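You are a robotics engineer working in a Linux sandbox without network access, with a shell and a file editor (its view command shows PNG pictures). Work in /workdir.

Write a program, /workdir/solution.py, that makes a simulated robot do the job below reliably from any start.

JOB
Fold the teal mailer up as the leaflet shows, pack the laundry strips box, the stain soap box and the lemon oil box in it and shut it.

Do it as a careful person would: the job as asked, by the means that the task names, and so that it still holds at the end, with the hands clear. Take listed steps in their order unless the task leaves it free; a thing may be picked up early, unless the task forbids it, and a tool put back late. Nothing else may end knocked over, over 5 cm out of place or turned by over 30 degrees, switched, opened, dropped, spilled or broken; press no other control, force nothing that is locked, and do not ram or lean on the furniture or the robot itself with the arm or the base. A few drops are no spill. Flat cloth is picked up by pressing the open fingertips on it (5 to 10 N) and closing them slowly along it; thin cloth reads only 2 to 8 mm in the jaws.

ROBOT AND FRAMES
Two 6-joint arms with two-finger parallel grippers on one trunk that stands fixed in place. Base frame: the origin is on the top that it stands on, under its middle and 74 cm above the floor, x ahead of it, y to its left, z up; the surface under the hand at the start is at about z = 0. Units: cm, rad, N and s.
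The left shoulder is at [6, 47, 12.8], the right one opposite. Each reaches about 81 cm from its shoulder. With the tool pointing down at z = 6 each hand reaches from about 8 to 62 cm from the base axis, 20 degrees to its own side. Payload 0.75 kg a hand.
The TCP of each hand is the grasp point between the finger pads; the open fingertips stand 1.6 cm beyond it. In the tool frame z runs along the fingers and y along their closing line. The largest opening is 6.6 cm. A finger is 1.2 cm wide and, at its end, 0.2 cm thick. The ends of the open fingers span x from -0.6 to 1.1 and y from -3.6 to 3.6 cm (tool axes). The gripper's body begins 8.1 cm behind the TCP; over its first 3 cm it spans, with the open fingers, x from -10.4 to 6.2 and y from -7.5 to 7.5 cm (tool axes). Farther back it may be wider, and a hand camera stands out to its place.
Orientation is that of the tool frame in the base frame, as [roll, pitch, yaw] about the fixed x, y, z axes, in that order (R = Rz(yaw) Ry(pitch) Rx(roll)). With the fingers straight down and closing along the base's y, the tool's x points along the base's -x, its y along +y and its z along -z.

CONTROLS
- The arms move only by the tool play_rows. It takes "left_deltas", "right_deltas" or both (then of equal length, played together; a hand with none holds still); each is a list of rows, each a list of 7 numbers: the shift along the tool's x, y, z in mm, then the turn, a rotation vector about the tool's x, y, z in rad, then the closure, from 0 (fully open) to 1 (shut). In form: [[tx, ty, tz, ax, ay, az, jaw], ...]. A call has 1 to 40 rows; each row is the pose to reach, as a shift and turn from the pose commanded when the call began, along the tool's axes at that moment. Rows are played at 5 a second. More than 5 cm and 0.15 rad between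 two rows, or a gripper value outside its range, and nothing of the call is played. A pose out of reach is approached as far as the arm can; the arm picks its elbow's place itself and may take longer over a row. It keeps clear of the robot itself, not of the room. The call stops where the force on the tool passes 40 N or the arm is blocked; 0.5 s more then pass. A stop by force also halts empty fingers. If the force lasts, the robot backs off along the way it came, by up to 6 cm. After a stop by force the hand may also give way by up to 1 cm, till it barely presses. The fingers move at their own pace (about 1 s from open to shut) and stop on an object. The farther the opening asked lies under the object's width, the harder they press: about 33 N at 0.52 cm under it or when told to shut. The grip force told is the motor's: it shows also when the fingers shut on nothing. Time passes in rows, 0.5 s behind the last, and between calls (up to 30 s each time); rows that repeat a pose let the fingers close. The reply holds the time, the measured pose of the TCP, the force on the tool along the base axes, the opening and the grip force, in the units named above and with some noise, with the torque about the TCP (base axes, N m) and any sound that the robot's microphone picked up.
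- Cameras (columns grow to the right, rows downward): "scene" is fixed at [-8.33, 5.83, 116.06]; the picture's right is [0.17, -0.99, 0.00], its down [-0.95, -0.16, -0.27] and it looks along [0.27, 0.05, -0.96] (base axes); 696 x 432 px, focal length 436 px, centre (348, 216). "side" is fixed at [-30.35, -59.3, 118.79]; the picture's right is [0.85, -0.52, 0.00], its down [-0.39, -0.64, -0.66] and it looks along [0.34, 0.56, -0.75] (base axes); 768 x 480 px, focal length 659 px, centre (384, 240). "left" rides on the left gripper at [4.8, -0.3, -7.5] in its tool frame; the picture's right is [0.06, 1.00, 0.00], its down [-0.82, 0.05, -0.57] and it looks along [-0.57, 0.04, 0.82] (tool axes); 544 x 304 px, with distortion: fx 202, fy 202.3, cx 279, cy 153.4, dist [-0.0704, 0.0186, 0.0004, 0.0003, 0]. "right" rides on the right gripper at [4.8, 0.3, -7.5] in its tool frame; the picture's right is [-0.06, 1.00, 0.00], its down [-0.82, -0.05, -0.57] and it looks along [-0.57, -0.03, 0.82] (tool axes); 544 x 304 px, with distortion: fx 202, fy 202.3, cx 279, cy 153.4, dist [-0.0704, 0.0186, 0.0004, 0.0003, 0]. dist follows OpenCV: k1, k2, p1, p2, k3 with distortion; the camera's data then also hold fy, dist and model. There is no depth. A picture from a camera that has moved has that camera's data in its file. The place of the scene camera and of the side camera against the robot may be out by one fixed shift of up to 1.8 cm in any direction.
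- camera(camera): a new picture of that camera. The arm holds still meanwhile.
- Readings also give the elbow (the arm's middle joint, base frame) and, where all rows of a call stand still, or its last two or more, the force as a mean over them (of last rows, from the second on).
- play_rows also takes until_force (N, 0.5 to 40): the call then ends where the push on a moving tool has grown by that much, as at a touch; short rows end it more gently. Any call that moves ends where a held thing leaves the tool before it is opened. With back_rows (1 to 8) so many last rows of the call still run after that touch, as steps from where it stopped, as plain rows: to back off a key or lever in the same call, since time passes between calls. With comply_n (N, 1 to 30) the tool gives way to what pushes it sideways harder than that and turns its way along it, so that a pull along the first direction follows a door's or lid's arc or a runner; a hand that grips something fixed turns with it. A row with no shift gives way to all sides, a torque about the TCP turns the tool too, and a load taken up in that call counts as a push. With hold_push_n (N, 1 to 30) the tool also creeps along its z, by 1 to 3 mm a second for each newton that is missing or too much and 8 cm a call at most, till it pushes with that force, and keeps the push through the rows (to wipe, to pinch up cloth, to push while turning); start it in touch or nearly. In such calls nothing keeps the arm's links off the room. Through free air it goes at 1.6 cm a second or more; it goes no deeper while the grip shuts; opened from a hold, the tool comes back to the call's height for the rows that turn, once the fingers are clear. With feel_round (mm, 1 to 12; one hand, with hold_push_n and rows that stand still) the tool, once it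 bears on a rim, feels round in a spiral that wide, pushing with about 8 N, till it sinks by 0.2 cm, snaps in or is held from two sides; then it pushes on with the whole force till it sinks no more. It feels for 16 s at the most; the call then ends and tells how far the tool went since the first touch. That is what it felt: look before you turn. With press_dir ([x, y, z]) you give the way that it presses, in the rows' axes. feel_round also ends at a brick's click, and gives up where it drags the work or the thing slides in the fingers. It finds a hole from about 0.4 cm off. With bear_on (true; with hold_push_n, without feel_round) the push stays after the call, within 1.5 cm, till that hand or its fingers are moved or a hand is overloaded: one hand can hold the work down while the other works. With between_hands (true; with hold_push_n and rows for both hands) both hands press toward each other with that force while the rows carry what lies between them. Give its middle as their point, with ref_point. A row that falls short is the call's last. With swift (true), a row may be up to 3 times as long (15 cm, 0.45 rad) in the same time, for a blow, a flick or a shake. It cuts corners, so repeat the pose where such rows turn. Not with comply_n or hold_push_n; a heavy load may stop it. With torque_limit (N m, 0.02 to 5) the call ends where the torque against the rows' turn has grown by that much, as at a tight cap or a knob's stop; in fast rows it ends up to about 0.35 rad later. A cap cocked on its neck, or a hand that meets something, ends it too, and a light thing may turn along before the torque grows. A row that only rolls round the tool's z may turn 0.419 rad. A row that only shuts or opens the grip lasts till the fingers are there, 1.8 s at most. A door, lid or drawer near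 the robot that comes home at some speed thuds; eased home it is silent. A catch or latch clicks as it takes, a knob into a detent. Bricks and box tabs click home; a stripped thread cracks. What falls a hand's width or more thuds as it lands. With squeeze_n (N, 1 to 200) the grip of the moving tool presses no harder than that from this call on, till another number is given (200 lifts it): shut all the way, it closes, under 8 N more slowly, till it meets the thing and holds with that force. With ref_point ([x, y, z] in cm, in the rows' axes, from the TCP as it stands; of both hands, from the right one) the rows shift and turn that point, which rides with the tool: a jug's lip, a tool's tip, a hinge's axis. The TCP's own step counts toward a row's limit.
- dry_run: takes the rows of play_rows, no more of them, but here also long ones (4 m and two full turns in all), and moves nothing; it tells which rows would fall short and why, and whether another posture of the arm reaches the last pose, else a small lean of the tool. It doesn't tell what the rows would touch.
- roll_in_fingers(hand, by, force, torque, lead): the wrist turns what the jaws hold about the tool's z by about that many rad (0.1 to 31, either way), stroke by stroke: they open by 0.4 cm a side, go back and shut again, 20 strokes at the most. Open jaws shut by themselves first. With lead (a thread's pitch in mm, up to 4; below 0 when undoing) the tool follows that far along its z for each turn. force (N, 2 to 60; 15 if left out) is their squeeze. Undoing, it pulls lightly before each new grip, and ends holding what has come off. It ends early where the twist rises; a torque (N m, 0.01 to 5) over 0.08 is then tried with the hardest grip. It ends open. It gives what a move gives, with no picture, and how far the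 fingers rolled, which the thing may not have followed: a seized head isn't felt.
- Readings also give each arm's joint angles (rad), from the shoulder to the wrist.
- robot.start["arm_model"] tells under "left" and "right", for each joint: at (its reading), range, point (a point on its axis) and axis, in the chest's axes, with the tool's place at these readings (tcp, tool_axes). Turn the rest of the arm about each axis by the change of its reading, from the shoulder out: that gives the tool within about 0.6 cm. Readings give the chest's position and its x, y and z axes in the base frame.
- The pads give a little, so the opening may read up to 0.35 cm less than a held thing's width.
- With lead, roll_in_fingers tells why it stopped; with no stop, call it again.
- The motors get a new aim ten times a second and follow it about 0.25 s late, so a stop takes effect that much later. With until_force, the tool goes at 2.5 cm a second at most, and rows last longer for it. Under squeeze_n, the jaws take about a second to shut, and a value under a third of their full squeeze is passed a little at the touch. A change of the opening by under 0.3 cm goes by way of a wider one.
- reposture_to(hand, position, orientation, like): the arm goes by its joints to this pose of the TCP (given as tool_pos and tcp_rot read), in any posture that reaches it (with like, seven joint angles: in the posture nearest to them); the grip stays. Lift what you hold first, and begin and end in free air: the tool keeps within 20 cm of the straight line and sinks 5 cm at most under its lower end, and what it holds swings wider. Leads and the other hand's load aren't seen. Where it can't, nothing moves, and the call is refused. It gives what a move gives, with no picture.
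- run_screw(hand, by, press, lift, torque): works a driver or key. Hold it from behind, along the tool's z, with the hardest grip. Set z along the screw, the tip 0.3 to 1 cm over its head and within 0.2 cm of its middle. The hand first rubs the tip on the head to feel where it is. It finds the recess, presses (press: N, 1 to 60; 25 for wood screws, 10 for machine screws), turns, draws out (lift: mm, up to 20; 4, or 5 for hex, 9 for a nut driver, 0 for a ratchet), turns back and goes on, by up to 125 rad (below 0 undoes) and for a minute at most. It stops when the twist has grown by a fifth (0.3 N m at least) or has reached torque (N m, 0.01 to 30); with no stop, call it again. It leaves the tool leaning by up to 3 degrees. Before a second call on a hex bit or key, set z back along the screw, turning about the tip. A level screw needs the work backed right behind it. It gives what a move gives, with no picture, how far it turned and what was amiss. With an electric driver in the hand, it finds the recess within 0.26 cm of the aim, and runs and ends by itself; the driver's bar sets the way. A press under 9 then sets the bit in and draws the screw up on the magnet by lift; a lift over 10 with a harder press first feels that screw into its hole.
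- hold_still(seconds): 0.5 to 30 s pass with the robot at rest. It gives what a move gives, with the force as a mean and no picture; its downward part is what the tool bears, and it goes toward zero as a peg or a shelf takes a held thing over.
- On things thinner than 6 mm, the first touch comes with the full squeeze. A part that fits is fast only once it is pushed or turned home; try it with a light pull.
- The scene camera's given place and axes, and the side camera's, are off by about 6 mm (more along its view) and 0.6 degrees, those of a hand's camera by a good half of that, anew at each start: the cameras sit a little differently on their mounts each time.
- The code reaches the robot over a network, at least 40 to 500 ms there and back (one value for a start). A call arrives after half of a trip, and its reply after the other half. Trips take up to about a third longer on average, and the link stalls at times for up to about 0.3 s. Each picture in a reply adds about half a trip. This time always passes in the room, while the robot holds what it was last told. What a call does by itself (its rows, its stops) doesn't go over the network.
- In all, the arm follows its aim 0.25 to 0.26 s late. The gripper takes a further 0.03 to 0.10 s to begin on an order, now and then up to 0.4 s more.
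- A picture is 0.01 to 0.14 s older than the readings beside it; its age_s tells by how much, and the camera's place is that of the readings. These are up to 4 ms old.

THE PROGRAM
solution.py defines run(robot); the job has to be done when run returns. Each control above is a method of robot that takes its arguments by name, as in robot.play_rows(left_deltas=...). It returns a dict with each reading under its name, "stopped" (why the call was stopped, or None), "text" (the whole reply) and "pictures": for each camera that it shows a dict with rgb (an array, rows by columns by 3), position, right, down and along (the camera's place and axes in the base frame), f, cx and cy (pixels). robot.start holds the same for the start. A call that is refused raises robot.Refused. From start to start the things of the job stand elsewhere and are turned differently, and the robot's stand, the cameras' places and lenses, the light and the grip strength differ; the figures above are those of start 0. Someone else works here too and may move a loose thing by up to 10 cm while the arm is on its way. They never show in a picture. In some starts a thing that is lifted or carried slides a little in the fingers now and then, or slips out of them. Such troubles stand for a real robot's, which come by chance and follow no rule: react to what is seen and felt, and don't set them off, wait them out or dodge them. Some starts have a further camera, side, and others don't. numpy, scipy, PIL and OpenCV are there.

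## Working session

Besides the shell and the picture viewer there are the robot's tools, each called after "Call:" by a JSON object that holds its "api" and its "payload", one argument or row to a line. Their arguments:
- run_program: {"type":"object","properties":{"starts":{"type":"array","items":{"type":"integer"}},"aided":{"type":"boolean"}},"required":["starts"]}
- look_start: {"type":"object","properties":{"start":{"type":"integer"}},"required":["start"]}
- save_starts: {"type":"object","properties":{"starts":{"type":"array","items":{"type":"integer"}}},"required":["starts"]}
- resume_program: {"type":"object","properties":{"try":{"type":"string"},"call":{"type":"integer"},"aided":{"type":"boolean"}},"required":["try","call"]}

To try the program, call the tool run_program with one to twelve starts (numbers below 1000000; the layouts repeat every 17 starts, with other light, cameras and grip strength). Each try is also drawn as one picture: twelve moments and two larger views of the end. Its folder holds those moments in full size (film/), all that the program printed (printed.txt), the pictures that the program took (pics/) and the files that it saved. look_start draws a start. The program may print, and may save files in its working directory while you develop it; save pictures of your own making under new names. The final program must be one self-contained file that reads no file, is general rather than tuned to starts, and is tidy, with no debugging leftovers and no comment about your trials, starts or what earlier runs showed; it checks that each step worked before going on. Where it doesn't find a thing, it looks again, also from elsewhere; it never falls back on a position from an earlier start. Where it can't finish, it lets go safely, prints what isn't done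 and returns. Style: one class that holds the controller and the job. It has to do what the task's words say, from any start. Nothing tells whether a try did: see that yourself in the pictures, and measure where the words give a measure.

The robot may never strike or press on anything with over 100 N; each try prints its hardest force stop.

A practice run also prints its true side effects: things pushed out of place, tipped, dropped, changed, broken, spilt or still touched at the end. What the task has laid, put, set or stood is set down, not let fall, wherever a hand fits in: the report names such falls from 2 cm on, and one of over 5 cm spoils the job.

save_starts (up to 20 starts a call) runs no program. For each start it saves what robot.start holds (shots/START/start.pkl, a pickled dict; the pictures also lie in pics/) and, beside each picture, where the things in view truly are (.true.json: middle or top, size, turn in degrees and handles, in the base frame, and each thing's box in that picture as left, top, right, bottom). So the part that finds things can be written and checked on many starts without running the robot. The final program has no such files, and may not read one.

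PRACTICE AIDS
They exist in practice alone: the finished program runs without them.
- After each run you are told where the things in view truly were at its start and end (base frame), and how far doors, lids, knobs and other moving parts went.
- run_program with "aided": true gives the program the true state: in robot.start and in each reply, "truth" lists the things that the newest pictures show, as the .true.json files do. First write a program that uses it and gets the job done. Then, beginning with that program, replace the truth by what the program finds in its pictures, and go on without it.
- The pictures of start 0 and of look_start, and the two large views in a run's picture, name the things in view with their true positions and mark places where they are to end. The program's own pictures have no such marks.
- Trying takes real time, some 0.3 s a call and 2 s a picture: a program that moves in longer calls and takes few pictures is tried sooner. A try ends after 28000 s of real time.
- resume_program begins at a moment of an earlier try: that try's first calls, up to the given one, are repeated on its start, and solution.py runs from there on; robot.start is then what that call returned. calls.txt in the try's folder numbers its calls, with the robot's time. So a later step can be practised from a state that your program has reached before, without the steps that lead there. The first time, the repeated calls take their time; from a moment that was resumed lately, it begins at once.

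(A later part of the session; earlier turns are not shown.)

Call:
{"api": "run_program", "payload": {
  "starts": [104,105,106,107,108,109,110,111,112,113,114,115],
  "aided": false
}}

```text
start 104: the program ran to its end; ended at 1211 s after 803 calls; force stops 0; side effects: none; picture: runs/090_start104/film.png
truly, at the start (base frame, cm): teal mailer middle [10.8, 20.3, 0.2], turned -111.0 degrees; laundry strips box middle [27.7, -22.1, 1.7], turned -76.0 degrees; teal mailer inside top [11.2, 20.2, 0.3], turned -111.0 degrees; stain soap box middle [18.9, -24.3, 1.8], turned -76.0 degrees; lemon oil box middle [10.7, -26.4, 1.8], turned -76.0 degrees; teal mailer tuck flap middle [38.0, 9.8, 0.2], turned to -0.0 degrees (shut 90.0, open 0.0); teal mailer lid middle [29.2, 13.2, 0.2], turned to -0.0 degrees (shut 90.0, open 0.0); teal mailer right lid wing middle [25.0, 2.1, 0.2], turned to 0.0 degrees (shut 90.0, open 0.0); teal mailer left lid wing middle [33.6, 24.2, 0.2], turned to 0.0 degrees (shut 90.0, open 0.0); teal mailer back wall middle [20.1, 16.7, 0.2], turned to -0.0 degrees (shut 90.0, open 0.0); teal mailer right back ear middle [15.3, 4.8, 0.2], turned to 0.0 degrees (shut 90.0, open 0.0); small black board middle [19.2, -24.3, 0.5], turned -76.0 degrees; teal mailer left back ear middle [24.6, 28.8, 0.2], turned to 0.0 degrees (shut 90.0, open 0.0); teal mailer right outer wall middle [5.8, 7.4, 0.2], turned to 0.0 degrees (shut 90.0, open 0.0); teal mailer right wall top middle [4.4, 3.8, 0.2], turned to 0.0 degrees (shut 90.0, open 0.0); teal mailer left outer wall middle [15.9, 33.3, 0.2], turned to 0.0 degrees (shut 90.0, open 0.0)
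truly, at the end (base frame, cm): teal mailer middle [38.2, -3.5, 0.2], turned -49.0 degrees; laundry strips box middle [41.9, -7.1, 1.1], turned 42.0 degrees; teal mailer inside top [38.5, -3.3, 0.3], turned -49.0 degrees; stain soap box middle [35.0, 0.9, 1.2], turned 41.0 degrees; lemon oil box middle [38.4, -3.0, 1.2], turned 42.0 degrees; teal mailer left wall top middle [31.6, 4.0, 7.3], turned to 82.0 degrees (shut 90.0, open 0.0); teal mailer left front ear middle [28.8, 1.6, 3.7], turned to 89.6 degrees (shut 90.0, open 0.0); teal mailer left outer wall middle [31.4, 4.3, 3.7], turned to 89.7 degrees (shut 90.0, open 0.0); teal mailer left lid wing middle [32.4, 3.3, 4.4], turned to 94.6 degrees (shut 90.0, open 0.0); teal mailer left inner wall middle [31.9, 3.8, 3.8], turned to 97.3 degrees (shut 90.0, open 0.0); teal mailer left back ear middle [34.2, 6.3, 3.5], turned to 89.6 degrees (shut 90.0, open 0.0); teal mailer front wall middle [33.2, -7.9, 3.7], turned to 86.6 degrees (shut 90.0, open 0.0); teal mailer tuck flap middle [33.5, -7.6, 3.6], turned to 88.5 degrees (shut 90.0, open 0.0); teal mailer right wall top middle [44.7, -11.1, 7.3], turned to 81.8 degrees (shut 90.0, open 0.0); teal mailer lid middle [38.2, -3.5, 7.0], turned to 91.0 degrees (shut 90.0, open 0.0); teal mailer right front ear middle [41.9, -13.6, 3.7], turned to 89.6 degrees (shut 90.0, open 0.0)
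truly, parts that move: teal mailer tuck flap turns from 90 (shut) to 0 (open) degrees: -0 at the start, -0 to 127.6 on the way, 88.5 at the end; teal mailer lid turns from 90 (shut) to 0 (open) degrees: -0 at the start, -0.1 to 91.1 on the way, 91 at the end; teal mailer right lid wing turns from 90 (shut) to 0 (open) degrees: 0 at the start, 0 to 172 on the way, 91.4 at the end; teal mailer left lid wing turns from 90 (shut) to 0 (open) degrees: 0 at the start, 0 to 172 on the way, 94.6 at the end; teal mailer back wall turns from 90 (shut) to 0 (open) degrees: -0 at the start, -0.1 to 91.1 on the way, 91.1 at the end; teal mailer right back ear turns from 90 (shut) to 0 (open) degrees: 0 at the start, 0 to 143.3 on the way, 89.6 at the end; teal mailer left back ear turns from 90 (shut) to 0 (open) degrees: 0 at the start, 0 to 144.7 on the way, 89.6 at the end; teal mailer right outer wall turns from 90 (shut) to 0 (open) degrees: 0 at the start, -0.1 to 90.3 on the way, 89.7 at the end
The mailer is folded, packed and shut.

start 105: the program ran to its end; ended at 1337 s after 885 calls; force stops 2, the hardest at 45 N; side effects: none; picture: runs/090_start105/film.png
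truly, at the start (base frame, cm): teal mailer middle [6.5, 22.9, 0.2], turned -78.0 degrees; laundry strips box middle [26.9, -7.0, 1.7], turned -23.0 degrees; teal mailer inside top [6.9, 23.0, 0.3], turned -78.0 degrees; stain soap box middle [23.4, -15.4, 1.8], turned -23.0 degrees; lemon oil box middle [20.1, -23.2, 1.8], turned -23.0 degrees; small black board middle [23.5, -15.1, 0.5], turned -23.0 degrees; teal mailer right lid wing middle [28.3, 15.4, 0.2], turned to 0.0 degrees (shut 90.0, open 0.0); teal mailer lid middle [25.8, 27.0, 0.2], turned to -0.0 degrees (shut 90.0, open 0.0); teal mailer right back ear middle [18.7, 12.3, 0.2], turned to 0.0 degrees (shut 90.0, open 0.0); teal mailer tuck flap middle [35.0, 28.9, 0.2], turned to -0.0 degrees (shut 90.0, open 0.0); teal mailer right inner wall middle [10.9, 1.7, 0.2], turned to 0.0 degrees (shut 90.0, open 0.0); teal mailer back wall middle [16.2, 24.9, 0.2], turned to -0.0 degrees (shut 90.0, open 0.0); teal mailer right wall top middle [10.2, 5.5, 0.2], turned to 0.0 degrees (shut 90.0, open 0.0); teal mailer left lid wing middle [23.4, 38.6, 0.2], turned to 0.0 degrees (shut 90.0, open 0.0); teal mailer right outer wall middle [9.4, 9.3, 0.2], turned to 0.0 degrees (shut 90.0, open 0.0); teal mailer left back ear middle [13.4, 37.5, 0.2], turned to 0.0 degrees (shut 90.0, open 0.0)
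truly, at the end (base frame, cm): teal mailer middle [41.2, -0.3, 0.2], turned -46.0 degrees; laundry strips box middle [45.7, -3.5, 1.1], turned 46.0 degrees; stain soap box middle [37.8, 3.8, 1.2], turned -133.0 degrees; lemon oil box middle [41.6, 0.2, 1.2], turned -134.0 degrees; teal mailer left wall top middle [34.2, 6.9, 7.3], turned to 84.7 degrees (shut 90.0, open 0.0); teal mailer left front ear middle [31.6, 4.3, 3.7], turned to 89.6 degrees (shut 90.0, open 0.0); teal mailer left lid wing middle [34.9, 6.2, 4.4], turned to 94.6 degrees (shut 90.0, open 0.0); teal mailer right wall top middle [48.2, -7.5, 7.3], turned to 81.1 degrees (shut 90.0, open 0.0); teal mailer left outer wall middle [33.9, 7.1, 3.7], turned to 89.6 degrees (shut 90.0, open 0.0); teal mailer left inner wall middle [34.4, 6.6, 3.8], turned to 94.7 degrees (shut 90.0, open 0.0); teal mailer right front ear middle [45.6, -10.0, 3.7], turned to 89.6 degrees (shut 90.0, open 0.0); teal mailer front wall middle [36.5, -4.9, 3.7], turned to 87.8 degrees (shut 90.0, open 0.0); teal mailer lid middle [41.2, -0.3, 7.0], turned to 91.0 degrees (shut 90.0, open 0.0); teal mailer tuck flap middle [36.8, -4.6, 3.6], turned to 88.6 degrees (shut 90.0, open 0.0); teal mailer left back ear middle [36.6, 9.3, 3.5], turned to 89.6 degrees (shut 90.0, open 0.0); teal mailer right lid wing middle [47.6, -6.8, 4.4], turned to 91.9 degrees (shut 90.0, open 0.0)
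truly, parts that move: teal mailer right lid wing turns from 90 (shut) to 0 (open) degrees: 0 at the start, 0 to 172 on the way, 91.9 at the end; teal mailer lid turns from 90 (shut) to 0 (open) degrees: -0 at the start, -1.9 to 91.1 on the way, 91 at the end; teal mailer right back ear turns from 90 (shut) to 0 (open) degrees: 0 at the start, 0 to 144.4 on the way, 89.6 at the end; teal mailer tuck flap turns from 90 (shut) to 0 (open) degrees: -0 at the start, -0 to 131 on the way, 88.6 at the end; teal mailer right inner wall turns from 90 (shut) to 0 (open) degrees: 0 at the start, -0.2 to 105.5 on the way, 98.3 at the end; teal mailer back wall turns from 90 (shut) to 0 (open) degrees: -0 at the start, -0.1 to 91.1 on the way, 91.1 at the end; teal mailer right wall top turns from 90 (shut) to 0 (open) degrees: 0 at the start, -0.2 to 83.9 on the way, 81.1 at the end; teal mailer left lid wing turns from 90 (shut) to 0 (open) degrees: 0 at the start, 0 to 172 on the way, 94.6 at the end
Starting the step afresh: stopped in row 2 (left hand): the force on the tool passed its limit at 45 N (the readings are from after the stop); the commanded pose is now the measured one
Starting the step afresh: stopped in row 40 (right hand): the force on the tool passed its limit at 40 N (the readings are from after the stop); the commanded pose is now the measured one
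The mailer is folded, packed and shut.

start 106: the program ran to its end; ended at 1375 s after 887 calls; force stops 2, the hardest at 47 N; side effects: none; picture: runs/090_start106/film.png
truly, at the start (base frame, cm): teal mailer middle [10.0, 23.1, 0.2], turned -64.0 degrees; laundry strips box middle [16.9, -22.8, 1.7], turned 128.0 degrees; teal mailer inside top [10.4, 23.3, 0.3], turned -64.0 degrees; stain soap box middle [24.1, -17.3, 1.8], turned 128.0 degrees; lemon oil box middle [30.9, -12.1, 1.8], turned 128.0 degrees; teal mailer tuck flap middle [36.3, 35.8, 0.2], turned to -0.0 degrees (shut 90.0, open 0.0); teal mailer lid middle [27.8, 31.7, 0.2], turned to -0.0 degrees (shut 90.0, open 0.0); small black board middle [23.9, -17.4, 0.5], turned 128.0 degrees; teal mailer right lid wing middle [33.0, 21.0, 0.2], turned to 0.0 degrees (shut 90.0, open 0.0); leaflet middle [51.4, 57.3, 13.3], turned -83.0 degrees; teal mailer left lid wing middle [22.7, 42.4, 0.2], turned to 0.0 degrees (shut 90.0, open 0.0); teal mailer right inner wall middle [19.4, 3.6, 0.2], turned to 0.0 degrees (shut 90.0, open 0.0); teal mailer back wall middle [19.0, 27.4, 0.2], turned to -0.0 degrees (shut 90.0, open 0.0); teal mailer right back ear middle [24.5, 15.8, 0.2], turned to 0.0 degrees (shut 90.0, open 0.0); teal mailer right wall top middle [17.8, 7.1, 0.2], turned to 0.0 degrees (shut 90.0, open 0.0); teal mailer right outer wall middle [16.1, 10.6, 0.2], turned to 0.0 degrees (shut 90.0, open 0.0)
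truly, at the end (base frame, cm): teal mailer middle [24.6, 14.8, 0.2], turned -63.0 degrees; laundry strips box middle [17.4, -24.2, 1.7], turned 113.0 degrees; teal mailer inside top [24.9, 15.0, 0.3], turned -63.0 degrees; stain soap box middle [25.8, -20.7, 1.8], turned 113.0 degrees; lemon oil box middle [33.5, -17.2, 1.8], turned 114.0 degrees; teal mailer right lid wing middle [42.9, 10.9, 10.8], turned to -1.3 degrees (shut 90.0, open 0.0); teal mailer right inner wall middle [29.9, 4.4, 7.8], turned to 72.3 degrees (shut 90.0, open 0.0); teal mailer right wall top middle [31.4, 1.6, 6.0], turned to 32.5 degrees (shut 90.0, open 0.0); teal mailer right back ear middle [34.9, 8.5, 4.6], turned to 83.1 degrees (shut 90.0, open 0.0); teal mailer right outer wall middle [30.4, 3.6, 2.9], turned to 51.0 degrees (shut 90.0, open 0.0); teal mailer right front ear middle [25.9, 3.8, 3.8], turned to 83.0 degrees (shut 90.0, open 0.0); teal mailer lid middle [37.3, 21.4, 10.8], turned to 3.8 degrees (shut 90.0, open 0.0); teal mailer tuck flap middle [42.1, 23.9, 18.6], turned to 0.0 degrees (shut 90.0, open 0.0); teal mailer left lid wing middle [31.9, 32.0, 10.9], turned to 0.1 degrees (shut 90.0, open 0.0); teal mailer back wall middle [32.2, 18.8, 2.9], turned to 51.4 degrees (shut 90.0, open 0.0); teal mailer front wall middle [18.6, 11.7, 3.7], turned to 84.9 degrees (shut 90.0, open 0.0)
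truly, parts that move: teal mailer tuck flap turns from 90 (shut) to 0 (open) degrees: -0 at the start, -0 to 0.1 on the way, 0 at the end; teal mailer lid turns from 90 (shut) to 0 (open) degrees: -0 at the start, -0.1 to 5.6 on the way, 3.8 at the end; teal mailer right lid wing turns from 90 (shut) to 0 (open) degrees: 0 at the start, -4.5 to 0.2 on the way, -1.3 at the end; teal mailer left lid wing turns from 90 (shut) to 0 (open) degrees: 0 at the start, 0 to 0.2 on the way, 0.1 at the end; teal mailer right inner wall turns from 90 (shut) to 0 (open) degrees: 0 at the start, 0 to 125.6 on the way, 72.3 at the end; teal mailer back wall turns from 90 (shut) to 0 (open) degrees: -0 at the start, -0.1 to 91.4 on the way, 51.4 at the end; teal mailer right back ear turns from 90 (shut) to 0 (open) degrees: 0 at the start, 0 to 145.5 on the way, 83.1 at the end; teal mailer right wall top turns from 90 (shut) to 0 (open) degrees: 0 at the start, 0 to 62.4 on the way, 32.5 at the end
Starting the step afresh: stopped in row 10 (right hand): the force on the tool passed its limit at 47 N (the readings are from after the stop); the commanded pose is now the measured one
Starting the step afresh: stopped in row 2 (right hand): the force on the tool passed its limit at 40 N (the readings are from after the stop); the commanded pose is now the measured one
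Stopped, since it did not take in 6 tries. Not done: fold the right side wall; fold the left side wall; pack the laundry strips box; pack the stain soap box; pack the lemon oil box; fold the tuck flap; fold the right wing; fold the left wing; shut the lid

start 107: the program ran to its end; ended at 1214 s after 872 calls; force stops 0; side effects: none; picture: runs/090_start107/film.png
truly, at the start (base frame, cm): teal mailer middle [9.7, 28.1, 0.2], turned -90.0 degrees; laundry strips box middle [15.1, -15.4, 1.7], turned 72.0 degrees; teal mailer inside top [10.1, 28.1, 0.3], turned -90.0 degrees; stain soap box middle [23.7, -18.2, 1.8], turned 72.0 degrees; lemon oil box middle [31.8, -20.7, 1.8], turned 72.0 degrees; teal mailer right lid wing middle [29.6, 16.3, 0.2], turned to 0.0 degrees (shut 90.0, open 0.0); small black board middle [23.5, -18.1, 0.5], turned 72.0 degrees; teal mailer right back ear middle [19.6, 15.3, 0.2], turned to 0.0 degrees (shut 90.0, open 0.0); teal mailer right inner wall middle [9.8, 6.5, 0.2], turned to 0.0 degrees (shut 90.0, open 0.0); teal mailer right wall top middle [9.8, 10.3, 0.2], turned to 0.0 degrees (shut 90.0, open 0.0); teal mailer lid middle [29.4, 28.2, 0.2], turned to -0.0 degrees (shut 90.0, open 0.0); teal mailer tuck flap middle [38.9, 28.3, 0.2], turned to -0.0 degrees (shut 90.0, open 0.0); teal mailer right outer wall middle [9.8, 14.2, 0.2], turned to 0.0 degrees (shut 90.0, open 0.0); teal mailer back wall middle [19.7, 28.2, 0.2], turned to -0.0 degrees (shut 90.0, open 0.0); teal mailer left lid wing middle [29.4, 40.1, 0.2], turned to 0.0 degrees (shut 90.0, open 0.0); teal mailer left back ear middle [19.5, 41.0, 0.2], turned to 0.0 degrees (shut 90.0, open 0.0)
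truly, at the end (base frame, cm): teal mailer middle [30.4, 7.3, 0.2], turned -75.0 degrees; laundry strips box middle [32.3, 2.9, 1.1], turned -165.0 degrees; teal mailer inside top [30.8, 7.4, 0.3], turned -75.0 degrees; stain soap box middle [29.5, 13.0, 1.2], turned -166.0 degrees; lemon oil box middle [30.9, 8.1, 1.2], turned -166.0 degrees; teal mailer left wall top middle [27.9, 17.0, 7.3], turned to 84.5 degrees (shut 90.0, open 0.0); teal mailer right wall top middle [32.9, -2.4, 7.3], turned to 81.1 degrees (shut 90.0, open 0.0); teal mailer left front ear middle [24.2, 16.1, 3.8], turned to 89.5 degrees (shut 90.0, open 0.0); teal mailer left lid wing middle [28.2, 16.1, 4.4], turned to 94.6 degrees (shut 90.0, open 0.0); teal mailer right front ear middle [29.2, -3.3, 3.8], turned to 89.5 degrees (shut 90.0, open 0.0); teal mailer left outer wall middle [27.8, 17.4, 3.7], turned to 89.6 degrees (shut 90.0, open 0.0); teal mailer left inner wall middle [28.0, 16.7, 3.8], turned to 94.9 degrees (shut 90.0, open 0.0); teal mailer right lid wing middle [32.7, -1.4, 4.4], turned to 93.4 degrees (shut 90.0, open 0.0); teal mailer lid middle [30.4, 7.3, 7.0], turned to 91.0 degrees (shut 90.0, open 0.0); teal mailer right inner wall middle [32.8, -2.0, 3.9], turned to 98.2 degrees (shut 90.0, open 0.0); teal mailer right outer wall middle [33.0, -2.7, 3.7], turned to 89.7 degrees (shut 90.0, open 0.0)
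truly, parts that move: teal mailer right lid wing turns from 90 (shut) to 0 (open) degrees: 0 at the start, -1.4 to 172 on the way, 93.4 at the end; teal mailer right back ear turns from 90 (shut) to 0 (open) degrees: 0 at the start, 0 to 146.8 on the way, 89.6 at the end; teal mailer right inner wall turns from 90 (shut) to 0 (open) degrees: 0 at the start, 0 to 109.2 on the way, 98.2 at the end; teal mailer right wall top turns from 90 (shut) to 0 (open) degrees: 0 at the start, 0 to 83.7 on the way, 81.1 at the end; teal mailer lid turns from 90 (shut) to 0 (open) degrees: -0 at the start, -0.7 to 91 on the way, 91 at the end; teal mailer tuck flap turns from 90 (shut) to 0 (open) degrees: -0 at the start, -0 to 130.6 on the way, 88.5 at the end; teal mailer right outer wall turns from 90 (shut) to 0 (open) degrees: 0 at the start, -0.1 to 90.3 on the way, 89.7 at the end; teal mailer back wall turns from 90 (shut) to 0 (open) degrees: -0 at the start, -0.1 to 91.1 on the way, 91.1 at the end
The mailer is folded, packed and shut.

start 108: the program ran to its end; ended at 896 s after 578 calls; force stops 1, the hardest at 45 N; side effects: none; picture: runs/090_start108/film.png
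truly, at the start (base frame, cm): teal mailer middle [3.7, 18.8, 0.2], turned -95.0 degrees; laundry strips box middle [25.3, -28.4, 1.7], turned 179.0 degrees; teal mailer inside top [4.1, 18.8, 0.3], turned -95.0 degrees; stain soap box middle [25.6, -19.3, 1.8], turned 179.0 degrees; lemon oil box middle [25.8, -10.8, 1.8], turned 179.0 degrees; teal mailer tuck flap middle [32.7, 16.1, 0.2], turned to -0.0 degrees (shut 90.0, open 0.0); small black board middle [25.6, -19.6, 0.5], turned 179.0 degrees; teal mailer lid middle [23.3, 17.0, 0.2], turned to -0.0 degrees (shut 90.0, open 0.0); teal mailer left lid wing middle [24.5, 28.8, 0.2], turned to 0.0 degrees (shut 90.0, open 0.0); teal mailer right lid wing middle [22.3, 5.1, 0.2], turned to 0.0 degrees (shut 90.0, open 0.0); teal mailer back wall middle [13.6, 17.9, 0.2], turned to -0.0 degrees (shut 90.0, open 0.0); teal mailer left back ear middle [14.6, 30.7, 0.2], turned to 0.0 degrees (shut 90.0, open 0.0); teal mailer right back ear middle [12.3, 5.1, 0.2], turned to 0.0 degrees (shut 90.0, open 0.0); teal mailer right inner wall middle [1.7, -2.7, 0.2], turned to 0.0 degrees (shut 90.0, open 0.0); teal mailer left outer wall middle [5.0, 32.6, 0.2], turned to 0.0 degrees (shut 90.0, open 0.0); teal mailer left wall top middle [5.3, 36.5, 0.2], turned to 0.0 degrees (shut 90.0, open 0.0)
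truly, at the end (base frame, cm): teal mailer middle [35.6, -19.6, 4.6], turned 14.0 degrees; laundry strips box middle [25.3, -28.4, 1.7], turned 179.0 degrees; teal mailer inside top [35.4, -19.2, 4.6], turned 14.0 degrees; stain soap box middle [25.6, -19.3, 1.8], turned 179.0 degrees; lemon oil box middle [25.8, -10.8, 1.8], turned 178.0 degrees; teal mailer front wall middle [37.4, -23.5, 11.1], turned to 82.1 degrees (shut 90.0, open 0.0); teal mailer left front ear middle [25.9, -23.9, 11.4], turned to 64.6 degrees (shut 90.0, open 0.0); teal mailer right front ear middle [46.6, -18.4, 8.6], turned to 82.1 degrees (shut 90.0, open 0.0); teal mailer right inner wall middle [47.1, -12.6, 9.9], turned to 71.1 degrees (shut 90.0, open 0.0); teal mailer right outer wall middle [47.7, -15.1, 5.3], turned to 49.1 degrees (shut 90.0, open 0.0); teal mailer right wall top middle [49.9, -13.0, 7.6], turned to 27.6 degrees (shut 90.0, open 0.0); teal mailer tuck flap middle [29.1, 7.1, 7.3], turned to -0.7 degrees (shut 90.0, open 0.0); teal mailer left outer wall middle [22.2, -23.0, 6.3], turned to -0.8 degrees (shut 90.0, open 0.0); teal mailer left back ear middle [23.6, -14.6, 6.5], turned to 80.0 degrees (shut 90.0, open 0.0); teal mailer right back ear middle [43.7, -9.5, 3.9], turned to 82.1 degrees (shut 90.0, open 0.0); teal mailer back wall middle [33.1, -11.0, 2.6], turned to 49.3 degrees (shut 90.0, open 0.0)
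truly, parts that move: teal mailer tuck flap turns from 90 (shut) to 0 (open) degrees: -0 at the start, -2.2 to 0.1 on the way, -0.7 at the end; teal mailer lid turns from 90 (shut) to 0 (open) degrees: -0 at the start, -16.9 to 4.3 on the way, -5.7 at the end; teal mailer left lid wing turns from 90 (shut) to 0 (open) degrees: 0 at the start, -29.2 to 0.1 on the way, -23.6 at the end; teal mailer right lid wing turns from 90 (shut) to 0 (open) degrees: 0 at the start, -0.9 to 1.3 on the way, 1.3 at the end; teal mailer back wall turns from 90 (shut) to 0 (open) degrees: -0 at the start, -0.1 to 91.8 on the way, 49.3 at the end; teal mailer left back ear turns from 90 (shut) to 0 (open) degrees: 0 at the start, 0 to 140.9 on the way, 80 at the end; teal mailer right back ear turns from 90 (shut) to 0 (open) degrees: 0 at the start, 0 to 142.1 on the way, 82.1 at the end; teal mailer right inner wall turns from 90 (shut) to 0 (open) degrees: 0 at the start, -0.1 to 121.3 on the way, 71.1 at the end
Starting the step afresh: stopped in row 4 (right hand): the force on the tool passed its limit at 45 N (the readings are from after the stop); the commanded pose is now the measured one
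Starting the step afresh: stopped (right hand): the held thing left the tool; the commanded pose is now the measured one
Looking again: stopped (right hand): the held thing left the tool; the commanded pose is now the measured one
Looking again: stopped (right hand): the held thing left the tool; the commanded pose is now the measured one
Looking again: the mailer is not to be seen
Starting the step afresh: the mailer has moved
Starting the step afresh: the mailer has moved
Starting the step afresh: the mailer has moved
Stopped, since it did not take in 6 tries. Not done: fold the right side wall; fold the left side wall; pack the laundry strips box; pack the stain soap box; pack the lemon oil box; fold the tuck flap; fold the right wing; fold the left wing; shut the lid

start 109: the program ran to its end; ended at 1086 s after 690 calls; force stops 3, the hardest at 45 N; side effects: none; picture: runs/090_start109/film.png
truly, at the start (base frame, cm): teal mailer middle [5.0, 18.2, 0.2], turned -104.0 degrees; laundry strips box middle [9.4, -23.9, 1.7], turned 73.0 degrees; teal mailer inside top [5.4, 18.1, 0.3], turned -104.0 degrees; stain soap box middle [18.1, -26.6, 1.8], turned 73.0 degrees; lemon oil box middle [26.2, -29.1, 1.8], turned 73.0 degrees; teal mailer right lid wing middle [21.3, 1.9, 0.2], turned to 0.0 degrees (shut 90.0, open 0.0); teal mailer tuck flap middle [33.3, 11.2, 0.2], turned to -0.0 degrees (shut 90.0, open 0.0); teal mailer lid middle [24.2, 13.4, 0.2], turned to -0.0 degrees (shut 90.0, open 0.0); teal mailer right back ear middle [11.4, 3.3, 0.2], turned to 0.0 degrees (shut 90.0, open 0.0); teal mailer back wall middle [14.7, 15.8, 0.2], turned to -0.0 degrees (shut 90.0, open 0.0); teal mailer left lid wing middle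 [27.1, 24.9, 0.2], turned to 0.0 degrees (shut 90.0, open 0.0); small black board middle [17.8, -26.5, 0.5], turned 73.0 degrees; teal mailer right outer wall middle [1.6, 4.7, 0.2], turned to 0.0 degrees (shut 90.0, open 0.0); teal mailer right inner wall middle [-0.2, -2.8, 0.2], turned to 0.0 degrees (shut 90.0, open 0.0); teal mailer left back ear middle [17.6, 28.3, 0.2], turned to 0.0 degrees (shut 90.0, open 0.0); teal mailer left outer wall middle [8.4, 31.7, 0.2], turned to 0.0 degrees (shut 90.0, open 0.0)
truly, at the end (base frame, cm): teal mailer middle [33.1, 2.1, 0.2], turned -45.0 degrees; laundry strips box middle [9.4, -23.9, 1.7], turned 73.0 degrees; teal mailer inside top [33.4, 2.4, 0.3], turned -45.0 degrees; stain soap box middle [18.1, -26.6, 1.8], turned 73.0 degrees; lemon oil box middle [26.2, -29.1, 1.8], turned 73.0 degrees; teal mailer right inner wall middle [41.5, -6.1, 7.8], turned to 79.6 degrees (shut 90.0, open 0.0); teal mailer right wall top middle [43.7, -8.3, 6.0], turned to 24.6 degrees (shut 90.0, open 0.0); teal mailer right front ear middle [37.8, -7.5, 3.6], turned to 88.1 degrees (shut 90.0, open 0.0); teal mailer left lid wing middle [35.8, 21.7, 9.7], turned to -0.0 degrees (shut 90.0, open 0.0); teal mailer right outer wall middle [42.1, -6.7, 2.9], turned to 51.3 degrees (shut 90.0, open 0.0); teal mailer right back ear middle [45.1, -0.5, 4.6], turned to 82.9 degrees (shut 90.0, open 0.0); teal mailer right lid wing middle [52.7, 5.0, 9.7], turned to 0.5 degrees (shut 90.0, open 0.0); teal mailer front wall middle [28.6, -2.4, 3.7], turned to 89.7 degrees (shut 90.0, open 0.0); teal mailer tuck flap middle [49.1, 18.4, 15.9], turned to 0.0 degrees (shut 90.0, open 0.0); teal mailer left back ear middle [30.3, 14.0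, 4.6], turned to 83.2 degrees (shut 90.0, open 0.0); teal mailer lid middle [44.2, 13.4, 9.6], turned to -7.0 degrees (shut 90.0, open 0.0)
truly, parts that move: teal mailer right lid wing turns from 90 (shut) to 0 (open) degrees: 0 at the start, -4.9 to 0.5 on the way, 0.5 at the end; teal mailer tuck flap turns from 90 (shut) to 0 (open) degrees: -0 at the start, -0 to 0.1 on the way, 0 at the end; teal mailer lid turns from 90 (shut) to 0 (open) degrees: -0 at the start, -8 to 3.5 on the way, -7 at the end; teal mailer right back ear turns from 90 (shut) to 0 (open) degrees: 0 at the start, 0 to 144.3 on the way, 82.9 at the end; teal mailer back wall turns from 90 (shut) to 0 (open) degrees: -0 at the start, -0.1 to 91.6 on the way, 48.7 at the end; teal mailer left lid wing turns from 90 (shut) to 0 (open) degrees: 0 at the start, 0 to 0 on the way, -0 at the end; teal mailer right outer wall turns from 90 (shut) to 0 (open) degrees: 0 at the start, 0 to 90.4 on the way, 51.3 at the end; teal mailer right inner wall turns from 90 (shut) to 0 (open) degrees: 0 at the start, 0 to 137.7 on the way, 79.6 at the end
Starting the step afresh: stopped in row 6 (right hand): the force on the tool passed its limit at 42 N (the readings are from after the stop); the commanded pose is now the measured one
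Starting the step afresh: stopped in row 6 (right hand): the force on the tool passed its limit at 45 N (the readings are from after the stop); the commanded pose is now the measured one
Starting the step afresh: stopped in row 10 (right hand): the force on the tool passed its limit at 42 N (the readings are from after the stop); the commanded pose is now the measured one
Stopped, since it did not take in 6 tries. Not done: fold the right side wall; fold the left side wall; pack the laundry strips box; pack the stain soap box; pack the lemon oil box; fold the tuck flap; fold the right wing; fold the left wing; shut the lid

start 110: the program ran to its end; ended at 1138 s after 775 calls; force stops 0; side effects: none; picture: runs/090_start110/film.png
truly, at the start (base frame, cm): teal mailer middle [8.5, 25.8, 0.2], turned -61.0 degrees; laundry strips box middle [10.3, -20.3, 1.7], turned 50.0 degrees; teal mailer inside top [8.9, 26.0, 0.3], turned -61.0 degrees; stain soap box middle [17.3, -26.1, 1.8], turned 50.0 degrees; lemon oil box middle [23.9, -31.6, 1.8], turned 50.0 degrees; teal mailer right lid wing middle [31.6, 25.2, 0.2], turned to 0.0 degrees (shut 90.0, open 0.0); teal mailer right back ear middle [23.4, 19.4, 0.2], turned to 0.0 degrees (shut 90.0, open 0.0); teal mailer lid middle [25.7, 35.5, 0.2], turned to -0.0 degrees (shut 90.0, open 0.0); teal mailer tuck flap middle [34.0, 40.1, 0.2], turned to -0.0 degrees (shut 90.0, open 0.0); teal mailer right wall top middle [17.2, 10.3, 0.2], turned to 0.0 degrees (shut 90.0, open 0.0); teal mailer right inner wall middle [19.1, 7.0, 0.2], turned to 0.0 degrees (shut 90.0, open 0.0); small black board middle [17.1, -25.9, 0.5], turned 50.0 degrees; teal mailer right outer wall middle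 [15.3, 13.7, 0.2], turned to 0.0 degrees (shut 90.0, open 0.0); teal mailer back wall middle [17.2, 30.7, 0.2], turned to -0.0 degrees (shut 90.0, open 0.0); teal mailer left lid wing middle [20.0, 45.9, 0.2], turned to 0.0 degrees (shut 90.0, open 0.0); teal mailer right front ear middle [6.3, 9.8, 0.2], turned to -0.0 degrees (shut 90.0, open 0.0)
truly, at the end (base frame, cm): teal mailer middle [33.6, -3.0, 0.2], turned -61.0 degrees; laundry strips box middle [36.2, -6.9, 1.1], turned -151.0 degrees; teal mailer inside top [34.0, -2.8, 0.3], turned -61.0 degrees; stain soap box middle [31.0, 2.3, 1.2], turned -151.0 degrees; lemon oil box middle [33.5, -2.3, 1.2], turned -151.0 degrees; teal mailer left wall top middle [28.8, 5.8, 7.3], turned to 83.1 degrees (shut 90.0, open 0.0); teal mailer left front ear middle [25.4, 4.0, 3.8], turned to 89.5 degrees (shut 90.0, open 0.0); teal mailer left lid wing middle [29.5, 5.0, 4.4], turned to 93.5 degrees (shut 90.0, open 0.0); teal mailer front wall middle [27.7, -6.2, 3.7], turned to 84.4 degrees (shut 90.0, open 0.0); teal mailer left outer wall middle [28.7, 6.1, 3.7], turned to 89.6 degrees (shut 90.0, open 0.0); teal mailer left inner wall middle [29.0, 5.5, 3.8], turned to 96.2 degrees (shut 90.0, open 0.0); teal mailer tuck flap middle [28.3, -5.9, 3.6], turned to 87.6 degrees (shut 90.0, open 0.0); teal mailer lid middle [33.7, -2.9, 7.0], turned to 91.9 degrees (shut 90.0, open 0.0); teal mailer right wall top middle [38.4, -11.8, 7.3], turned to 83.2 degrees (shut 90.0, open 0.0); teal mailer right front ear middle [35.0, -13.6, 3.8], turned to 89.5 degrees (shut 90.0, open 0.0); teal mailer right lid wing middle [38.1, -10.9, 4.4], turned to 91.8 degrees (shut 90.0, open 0.0)
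truly, parts that move: teal mailer right lid wing turns from 90 (shut) to 0 (open) degrees: 0 at the start, 0 to 172 on the way, 91.8 at the end; teal mailer right back ear turns from 90 (shut) to 0 (open) degrees: 0 at the start, 0 to 146.7 on the way, 89.6 at the end; teal mailer lid turns from 90 (shut) to 0 (open) degrees: -0 at the start, -0 to 91.9 on the way, 91.9 at the end; teal mailer tuck flap turns from 90 (shut) to 0 (open) degrees: -0 at the start, -0 to 127.8 on the way, 87.6 at the end; teal mailer right wall top turns from 90 (shut) to 0 (open) degrees: 0 at the start, -0.1 to 83.4 on the way, 83.2 at the end; teal mailer right inner wall turns from 90 (shut) to 0 (open) degrees: 0 at the start, 0 to 99.8 on the way, 96.2 at the end; teal mailer right outer wall turns from 90 (shut) to 0 (open) degrees: 0 at the start, 0 to 90.3 on the way, 89.6 at the end; teal mailer back wall turns from 90 (shut) to 0 (open) degrees: -0 at the start, -0.1 to 91.1 on the way, 90.3 at the end
The mailer is folded, packed and shut.

start 111: the program ran to its end; ended at 1216 s after 735 calls; force stops 1, the hardest at 45 N; side effects: none; picture: runs/090_start111/film.png
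truly, at the start (base frame, cm): teal mailer middle [6.6, 21.0, 0.2], turned -85.0 degrees; laundry strips box middle [1.5, -21.1, 1.7], turned 63.0 degrees; teal mailer inside top [7.0, 21.0, 0.3], turned -85.0 degrees; stain soap box middle [9.6, -25.3, 1.8], turned 63.0 degrees; lemon oil box middle [17.1, -29.1, 1.8], turned 63.0 degrees; teal mailer right lid wing middle [27.4, 11.0, 0.2], turned to 0.0 degrees (shut 90.0, open 0.0); teal mailer tuck flap middle [35.6, 23.7, 0.2], turned to -0.0 degrees (shut 90.0, open 0.0); teal mailer right back ear middle [17.6, 9.1, 0.2], turned to 0.0 degrees (shut 90.0, open 0.0); teal mailer lid middle [26.2, 22.8, 0.2], turned to -0.0 degrees (shut 90.0, open 0.0); teal mailer back wall middle [16.5, 21.9, 0.2], turned to -0.0 degrees (shut 90.0, open 0.0); teal mailer right wall top middle [8.2, 3.3, 0.2], turned to 0.0 degrees (shut 90.0, open 0.0); teal mailer right outer wall middle [7.9, 7.2, 0.2], turned to 0.0 degrees (shut 90.0, open 0.0); teal mailer right inner wall middle [8.6, -0.5, 0.2], turned to 0.0 degrees (shut 90.0, open 0.0); small black board middle [9.3, -25.1, 0.5], turned 63.0 degrees; teal mailer left lid wing middle [25.2, 34.7, 0.2], turned to 0.0 degrees (shut 90.0, open 0.0); teal mailer left back ear middle [15.2, 34.7, 0.2], turned to 0.0 degrees (shut 90.0, open 0.0)
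truly, at the end (base frame, cm): teal mailer middle [42.4, 7.2, 0.2], turned -61.0 degrees; laundry strips box middle [1.5, -21.1, 1.7], turned 63.0 degrees; teal mailer inside top [42.8, 7.3, 0.3], turned -61.0 degrees; stain soap box middle [9.6, -25.3, 1.8], turned 63.0 degrees; lemon oil box middle [17.1, -29.1, 1.8], turned 63.0 degrees; teal mailer right inner wall middle [48.1, -3.0, 7.8], turned to 72.5 degrees (shut 90.0, open 0.0); teal mailer left lid wing middle [49.6, 24.6, 10.7], turned to 0.0 degrees (shut 90.0, open 0.0); teal mailer right wall top middle [49.6, -5.8, 6.1], turned to 32.5 degrees (shut 90.0, open 0.0); teal mailer left back ear middle [42.9, 19.3, 4.6], turned to 82.5 degrees (shut 90.0, open 0.0); teal mailer right front ear middle [43.9, -3.6, 3.9], turned to 87.6 degrees (shut 90.0, open 0.0); teal mailer right outer wall middle [48.5, -3.8, 2.9], turned to 51.5 degrees (shut 90.0, open 0.0); teal mailer right back ear middle [52.9, 1.2, 4.6], turned to 84.2 degrees (shut 90.0, open 0.0); teal mailer left front ear middle [34.0, 14.3, 3.9], turned to 83.1 degrees (shut 90.0, open 0.0); teal mailer right lid wing middle [61.1, 3.9, 10.6], turned to -1.4 degrees (shut 90.0, open 0.0); teal mailer lid middle [55.3, 14.2, 10.6], turned to -0.4 degrees (shut 90.0, open 0.0); teal mailer tuck flap middle [60.4, 17.1, 18.0], turned to 0.0 degrees (shut 90.0, open 0.0)
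truly, parts that move: teal mailer right lid wing turns from 90 (shut) to 0 (open) degrees: 0 at the start, -3.4 to 0.1 on the way, -1.4 at the end; teal mailer tuck flap turns from 90 (shut) to 0 (open) degrees: -0 at the start, -0 to 0.1 on the way, 0 at the end; teal mailer right back ear turns from 90 (shut) to 0 (open) degrees: 0 at the start, 0 to 147.8 on the way, 84.2 at the end; teal mailer lid turns from 90 (shut) to 0 (open) degrees: -0 at the start, -0.7 to 3.7 on the way, -0.4 at the end; teal mailer back wall turns from 90 (shut) to 0 (open) degrees: -0 at the start, -0.1 to 91.4 on the way, 61.7 at the end; teal mailer right wall top turns from 90 (shut) to 0 (open) degrees: 0 at the start, 0 to 68.9 on the way, 32.5 at the end; teal mailer right outer wall turns from 90 (shut) to 0 (open) degrees: 0 at the start, 0 to 90.4 on the way, 51.5 at the end; teal mailer right inner wall turns from 90 (shut) to 0 (open) degrees: 0 at the start, 0 to 123.3 on the way, 72.5 at the end
Starting the step afresh: stopped in row 8 (right hand): the force on the tool passed its limit at 45 N (the readings are from after the stop); the commanded pose is now the measured one
Stopped, since it did not take in 6 tries. Not done: fold the right side wall; fold the left side wall; pack the laundry strips box; pack the stain soap box; pack the lemon oil box; fold the tuck flap; fold the right wing; fold the left wing; shut the lid

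start 112: the program ran to its end; ended at 1338 s after 754 calls; force stops 1, the hardest at 40 N; side effects: none; picture: runs/090_start112/film.png
truly, at the start (base frame, cm): teal mailer middle [14.0, 18.4, 0.2], turned -109.0 degrees; laundry strips box middle [8.8, -20.2, 1.7], turned 90.0 degrees; teal mailer inside top [14.4, 18.3, 0.3], turned -109.0 degrees; stain soap box middle [17.9, -20.1, 1.8], turned 90.0 degrees; lemon oil box middle [26.4, -20.1, 1.8], turned 90.0 degrees; teal mailer lid middle [32.7, 12.0, 0.2], turned to -0.0 degrees (shut 90.0, open 0.0); teal mailer back wall middle [23.4, 15.2, 0.2], turned to -0.0 degrees (shut 90.0, open 0.0); teal mailer tuck flap middle [41.6, 8.9, 0.2], turned to -0.0 degrees (shut 90.0, open 0.0); teal mailer left lid wing middle [36.6, 23.2, 0.2], turned to 0.0 degrees (shut 90.0, open 0.0); small black board middle [17.6, -20.1, 0.5], turned 90.0 degrees; teal mailer right lid wing middle [28.8, 0.8, 0.2], turned to 0.0 degrees (shut 90.0, open 0.0); teal mailer left back ear middle [27.5, 27.4, 0.2], turned to 0.0 degrees (shut 90.0, open 0.0); teal mailer right back ear middle [19.1, 3.1, 0.2], turned to 0.0 degrees (shut 90.0, open 0.0); teal mailer right inner wall middle [7.0, -2.0, 0.2], turned to 0.0 degrees (shut 90.0, open 0.0); teal mailer right wall top middle [8.2, 1.6, 0.2], turned to 0.0 degrees (shut 90.0, open 0.0); teal mailer left outer wall middle [18.5, 31.6, 0.2], turned to 0.0 degrees (shut 90.0, open 0.0)
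truly, at the end (base frame, cm): teal mailer middle [33.7, -0.3, 0.2], turned -61.0 degrees; laundry strips box middle [36.6, -4.3, 1.1], turned -152.0 degrees; stain soap box middle [31.5, 4.7, 1.2], turned -151.0 degrees; lemon oil box middle [33.8, 0.3, 1.2], turned -151.0 degrees; teal mailer right wall top middle [38.5, -9.1, 7.3], turned to 81.3 degrees (shut 90.0, open 0.0); teal mailer right front ear middle [35.1, -11.0, 3.9], turned to 89.6 degrees (shut 90.0, open 0.0); teal mailer front wall middle [27.8, -3.6, 3.7], turned to 83.9 degrees (shut 90.0, open 0.0); teal mailer tuck flap middle [28.5, -3.2, 3.6], turned to 84.5 degrees (shut 90.0, open 0.0); teal mailer lid middle [34.1, -0.1, 7.0], turned to 94.7 degrees (shut 90.0, open 0.0); teal mailer right lid wing middle [38.5, -8.1, 4.3], turned to 92.8 degrees (shut 90.0, open 0.0); teal mailer right inner wall middle [38.3, -8.8, 3.9], turned to 98.1 degrees (shut 90.0, open 0.0); teal mailer right outer wall middle [38.7, -9.4, 3.7], turned to 89.6 degrees (shut 90.0, open 0.0); teal mailer left wall top middle [28.9, 8.5, 7.3], turned to 78.6 degrees (shut 90.0, open 0.0); small black board middle [17.6, -20.1, 0.5], turned 90.0 degrees; teal mailer right back ear middle [41.7, -7.4, 3.7], turned to 89.6 degrees (shut 90.0, open 0.0); teal mailer left front ear middle [25.5, 6.6, 3.9], turned to 89.5 degrees (shut 90.0, open 0.0)
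truly, parts that move: teal mailer lid turns from 90 (shut) to 0 (open) degrees: -0 at the start, -2.4 to 94.7 on the way, 94.7 at the end; teal mailer back wall turns from 90 (shut) to 0 (open) degrees: -0 at the start, -0.1 to 90.7 on the way, 87.4 at the end; teal mailer tuck flap turns from 90 (shut) to 0 (open) degrees: -0 at the start, -0 to 129.2 on the way, 84.5 at the end; teal mailer left lid wing turns from 90 (shut) to 0 (open) degrees: 0 at the start, 0 to 172 on the way, 93.2 at the end; teal mailer right lid wing turns from 90 (shut) to 0 (open) degrees: 0 at the start, -1.2 to 172 on the way, 92.8 at the end; teal mailer left back ear turns from 90 (shut) to 0 (open) degrees: 0 at the start, 0 to 138.1 on the way, 89.6 at the end; teal mailer right back ear turns from 90 (shut) to 0 (open) degrees: 0 at the start, 0 to 142.5 on the way, 89.6 at the end; teal mailer right inner wall turns from 90 (shut) to 0 (open) degrees: 0 at the start, -0.1 to 105.6 on the way, 98.1 at the end
Starting the step afresh: stopped in row 38 (left hand): the force on the tool passed its limit at 40 N (the readings are from after the stop); the commanded pose is now the measured one
Starting the step afresh: stopped (right hand): the held thing left the tool; the commanded pose is now the measured one
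The left hand met something on its way out: stopped in row 5 (right hand): the held thing left the tool; the commanded pose is now the measured one
The mailer is folded, packed and shut.

start 113: the program ran to its end; ended at 1012 s after 708 calls; force stops 0; side effects: none; picture: runs/090_start113/film.png
truly, at the start (base frame, cm): teal mailer middle [4.9, 18.8, 0.2], turned -85.0 degrees; laundry strips box middle [18.1, -20.0, 1.7], turned -95.0 degrees; teal mailer inside top [5.3, 18.9, 0.3], turned -85.0 degrees; stain soap box middle [9.0, -19.1, 1.8], turned -95.0 degrees; lemon oil box middle [0.6, -18.3, 1.8], turned -95.0 degrees; teal mailer tuck flap middle [33.9, 21.6, 0.2], turned to -0.0 degrees (shut 90.0, open 0.0); teal mailer lid middle [24.5, 20.7, 0.2], turned to -0.0 degrees (shut 90.0, open 0.0); teal mailer right lid wing middle [25.7, 8.9, 0.2], turned to 0.0 degrees (shut 90.0, open 0.0); teal mailer back wall middle [14.8, 19.8, 0.2], turned to -0.0 degrees (shut 90.0, open 0.0); teal mailer right back ear middle [15.8, 6.9, 0.2], turned to 0.0 degrees (shut 90.0, open 0.0); teal mailer left lid wing middle [23.4, 32.5, 0.2], turned to 0.0 degrees (shut 90.0, open 0.0); small black board middle [9.3, -19.1, 0.5], turned -95.0 degrees; teal mailer left back ear middle [13.4, 32.6, 0.2], turned to 0.0 degrees (shut 90.0, open 0.0); teal mailer right inner wall middle [6.9, -2.7, 0.2], turned to 0.0 degrees (shut 90.0, open 0.0); teal mailer right outer wall middle [6.2, 5.0, 0.2], turned to 0.0 degrees (shut 90.0, open 0.0); teal mailer left outer wall middle [3.5, 32.7, 0.2], turned to 0.0 degrees (shut 90.0, open 0.0)
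truly, at the end (base frame, cm): teal mailer middle [27.8, -2.8, 0.2], turned -60.0 degrees; laundry strips box middle [30.9, -6.9, 1.1], turned 30.0 degrees; teal mailer inside top [28.2, -2.6, 0.3], turned -60.0 degrees; stain soap box middle [25.5, 2.4, 1.2], turned 29.0 degrees; lemon oil box middle [28.3, -2.2, 1.2], turned 30.0 degrees; teal mailer right wall top middle [32.8, -11.5, 7.3], turned to 81.3 degrees (shut 90.0, open 0.0); teal mailer right front ear middle [29.6, -13.3, 3.8], turned to 89.5 degrees (shut 90.0, open 0.0); teal mailer right lid wing middle [32.8, -10.4, 4.3], turned to 91.9 degrees (shut 90.0, open 0.0); teal mailer right inner wall middle [32.6, -11.1, 3.9], turned to 98.0 degrees (shut 90.0, open 0.0); teal mailer right outer wall middle [33.0, -11.7, 3.7], turned to 89.6 degrees (shut 90.0, open 0.0); teal mailer lid middle [28.2, -2.5, 7.0], turned to 94.6 degrees (shut 90.0, open 0.0); teal mailer front wall middle [22.1, -6.1, 3.7], turned to 86.1 degrees (shut 90.0, open 0.0); teal mailer tuck flap middle [22.7, -5.7, 3.6], turned to 84.7 degrees (shut 90.0, open 0.0); teal mailer right back ear middle [36.0, -9.6, 3.7], turned to 89.6 degrees (shut 90.0, open 0.0); teal mailer left wall top middle [22.8, 5.9, 7.3], turned to 81.8 degrees (shut 90.0, open 0.0); teal mailer left front ear middle [19.6, 4.1, 3.8], turned to 89.5 degrees (shut 90.0, open 0.0)
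truly, parts that move: teal mailer tuck flap turns from 90 (shut) to 0 (open) degrees: -0 at the start, -0 to 126.6 on the way, 84.7 at the end; teal mailer lid turns from 90 (shut) to 0 (open) degrees: -0 at the start, -0 to 94.6 on the way, 94.6 at the end; teal mailer right lid wing turns from 90 (shut) to 0 (open) degrees: 0 at the start, 0 to 172 on the way, 91.9 at the end; teal mailer back wall turns from 90 (shut) to 0 (open) degrees: -0 at the start, -0 to 88.2 on the way, 87.5 at the end; teal mailer right back ear turns from 90 (shut) to 0 (open) degrees: 0 at the start, 0 to 145.1 on the way, 89.6 at the end; teal mailer left lid wing turns from 90 (shut) to 0 (open) degrees: 0 at the start, 0 to 172 on the way, 91.9 at the end; teal mailer left back ear turns from 90 (shut) to 0 (open) degrees: 0 at the start, 0 to 137.9 on the way, 89.6 at the end; teal mailer right inner wall turns from 90 (shut) to 0 (open) degrees: 0 at the start, 0 to 108.2 on the way, 98 at the end
Starting the step afresh: the box does not show under the hand
The mailer is folded, packed and shut.

start 114: the program ran to its end; ended at 1136 s after 752 calls; force stops 0; side effects: none; picture: runs/090_start114/film.png
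truly, at the start (base frame, cm): teal mailer middle [0.8, 24.6, 0.2], turned -72.0 degrees; laundry strips box middle [1.0, -28.2, 1.7], turned 82.0 degrees; teal mailer inside top [1.2, 24.7, 0.3], turned -72.0 degrees; stain soap box middle [10.0, -29.4, 1.8], turned 82.0 degrees; lemon oil box middle [18.4, -30.6, 1.8], turned 82.0 degrees; teal mailer right lid wing middle [23.4, 19.5, 0.2], turned to 0.0 degrees (shut 90.0, open 0.0); teal mailer right back ear middle [14.2, 15.4, 0.2], turned to 0.0 degrees (shut 90.0, open 0.0); teal mailer right inner wall middle [7.6, 4.1, 0.2], turned to 0.0 degrees (shut 90.0, open 0.0); teal mailer right wall top middle [6.4, 7.7, 0.2], turned to 0.0 degrees (shut 90.0, open 0.0); teal mailer right outer wall middle [5.2, 11.4, 0.2], turned to 0.0 degrees (shut 90.0, open 0.0); small black board middle [9.7, -29.4, 0.5], turned 82.0 degrees; teal mailer lid middle [19.6, 30.8, 0.2], turned to -0.0 degrees (shut 90.0, open 0.0); teal mailer back wall middle [10.3, 27.7, 0.2], turned to -0.0 degrees (shut 90.0, open 0.0); teal mailer tuck flap middle [28.5, 33.7, 0.2], turned to -0.0 degrees (shut 90.0, open 0.0); teal mailer right front ear middle [-4.5, 9.3, 0.2], turned to -0.0 degrees (shut 90.0, open 0.0)
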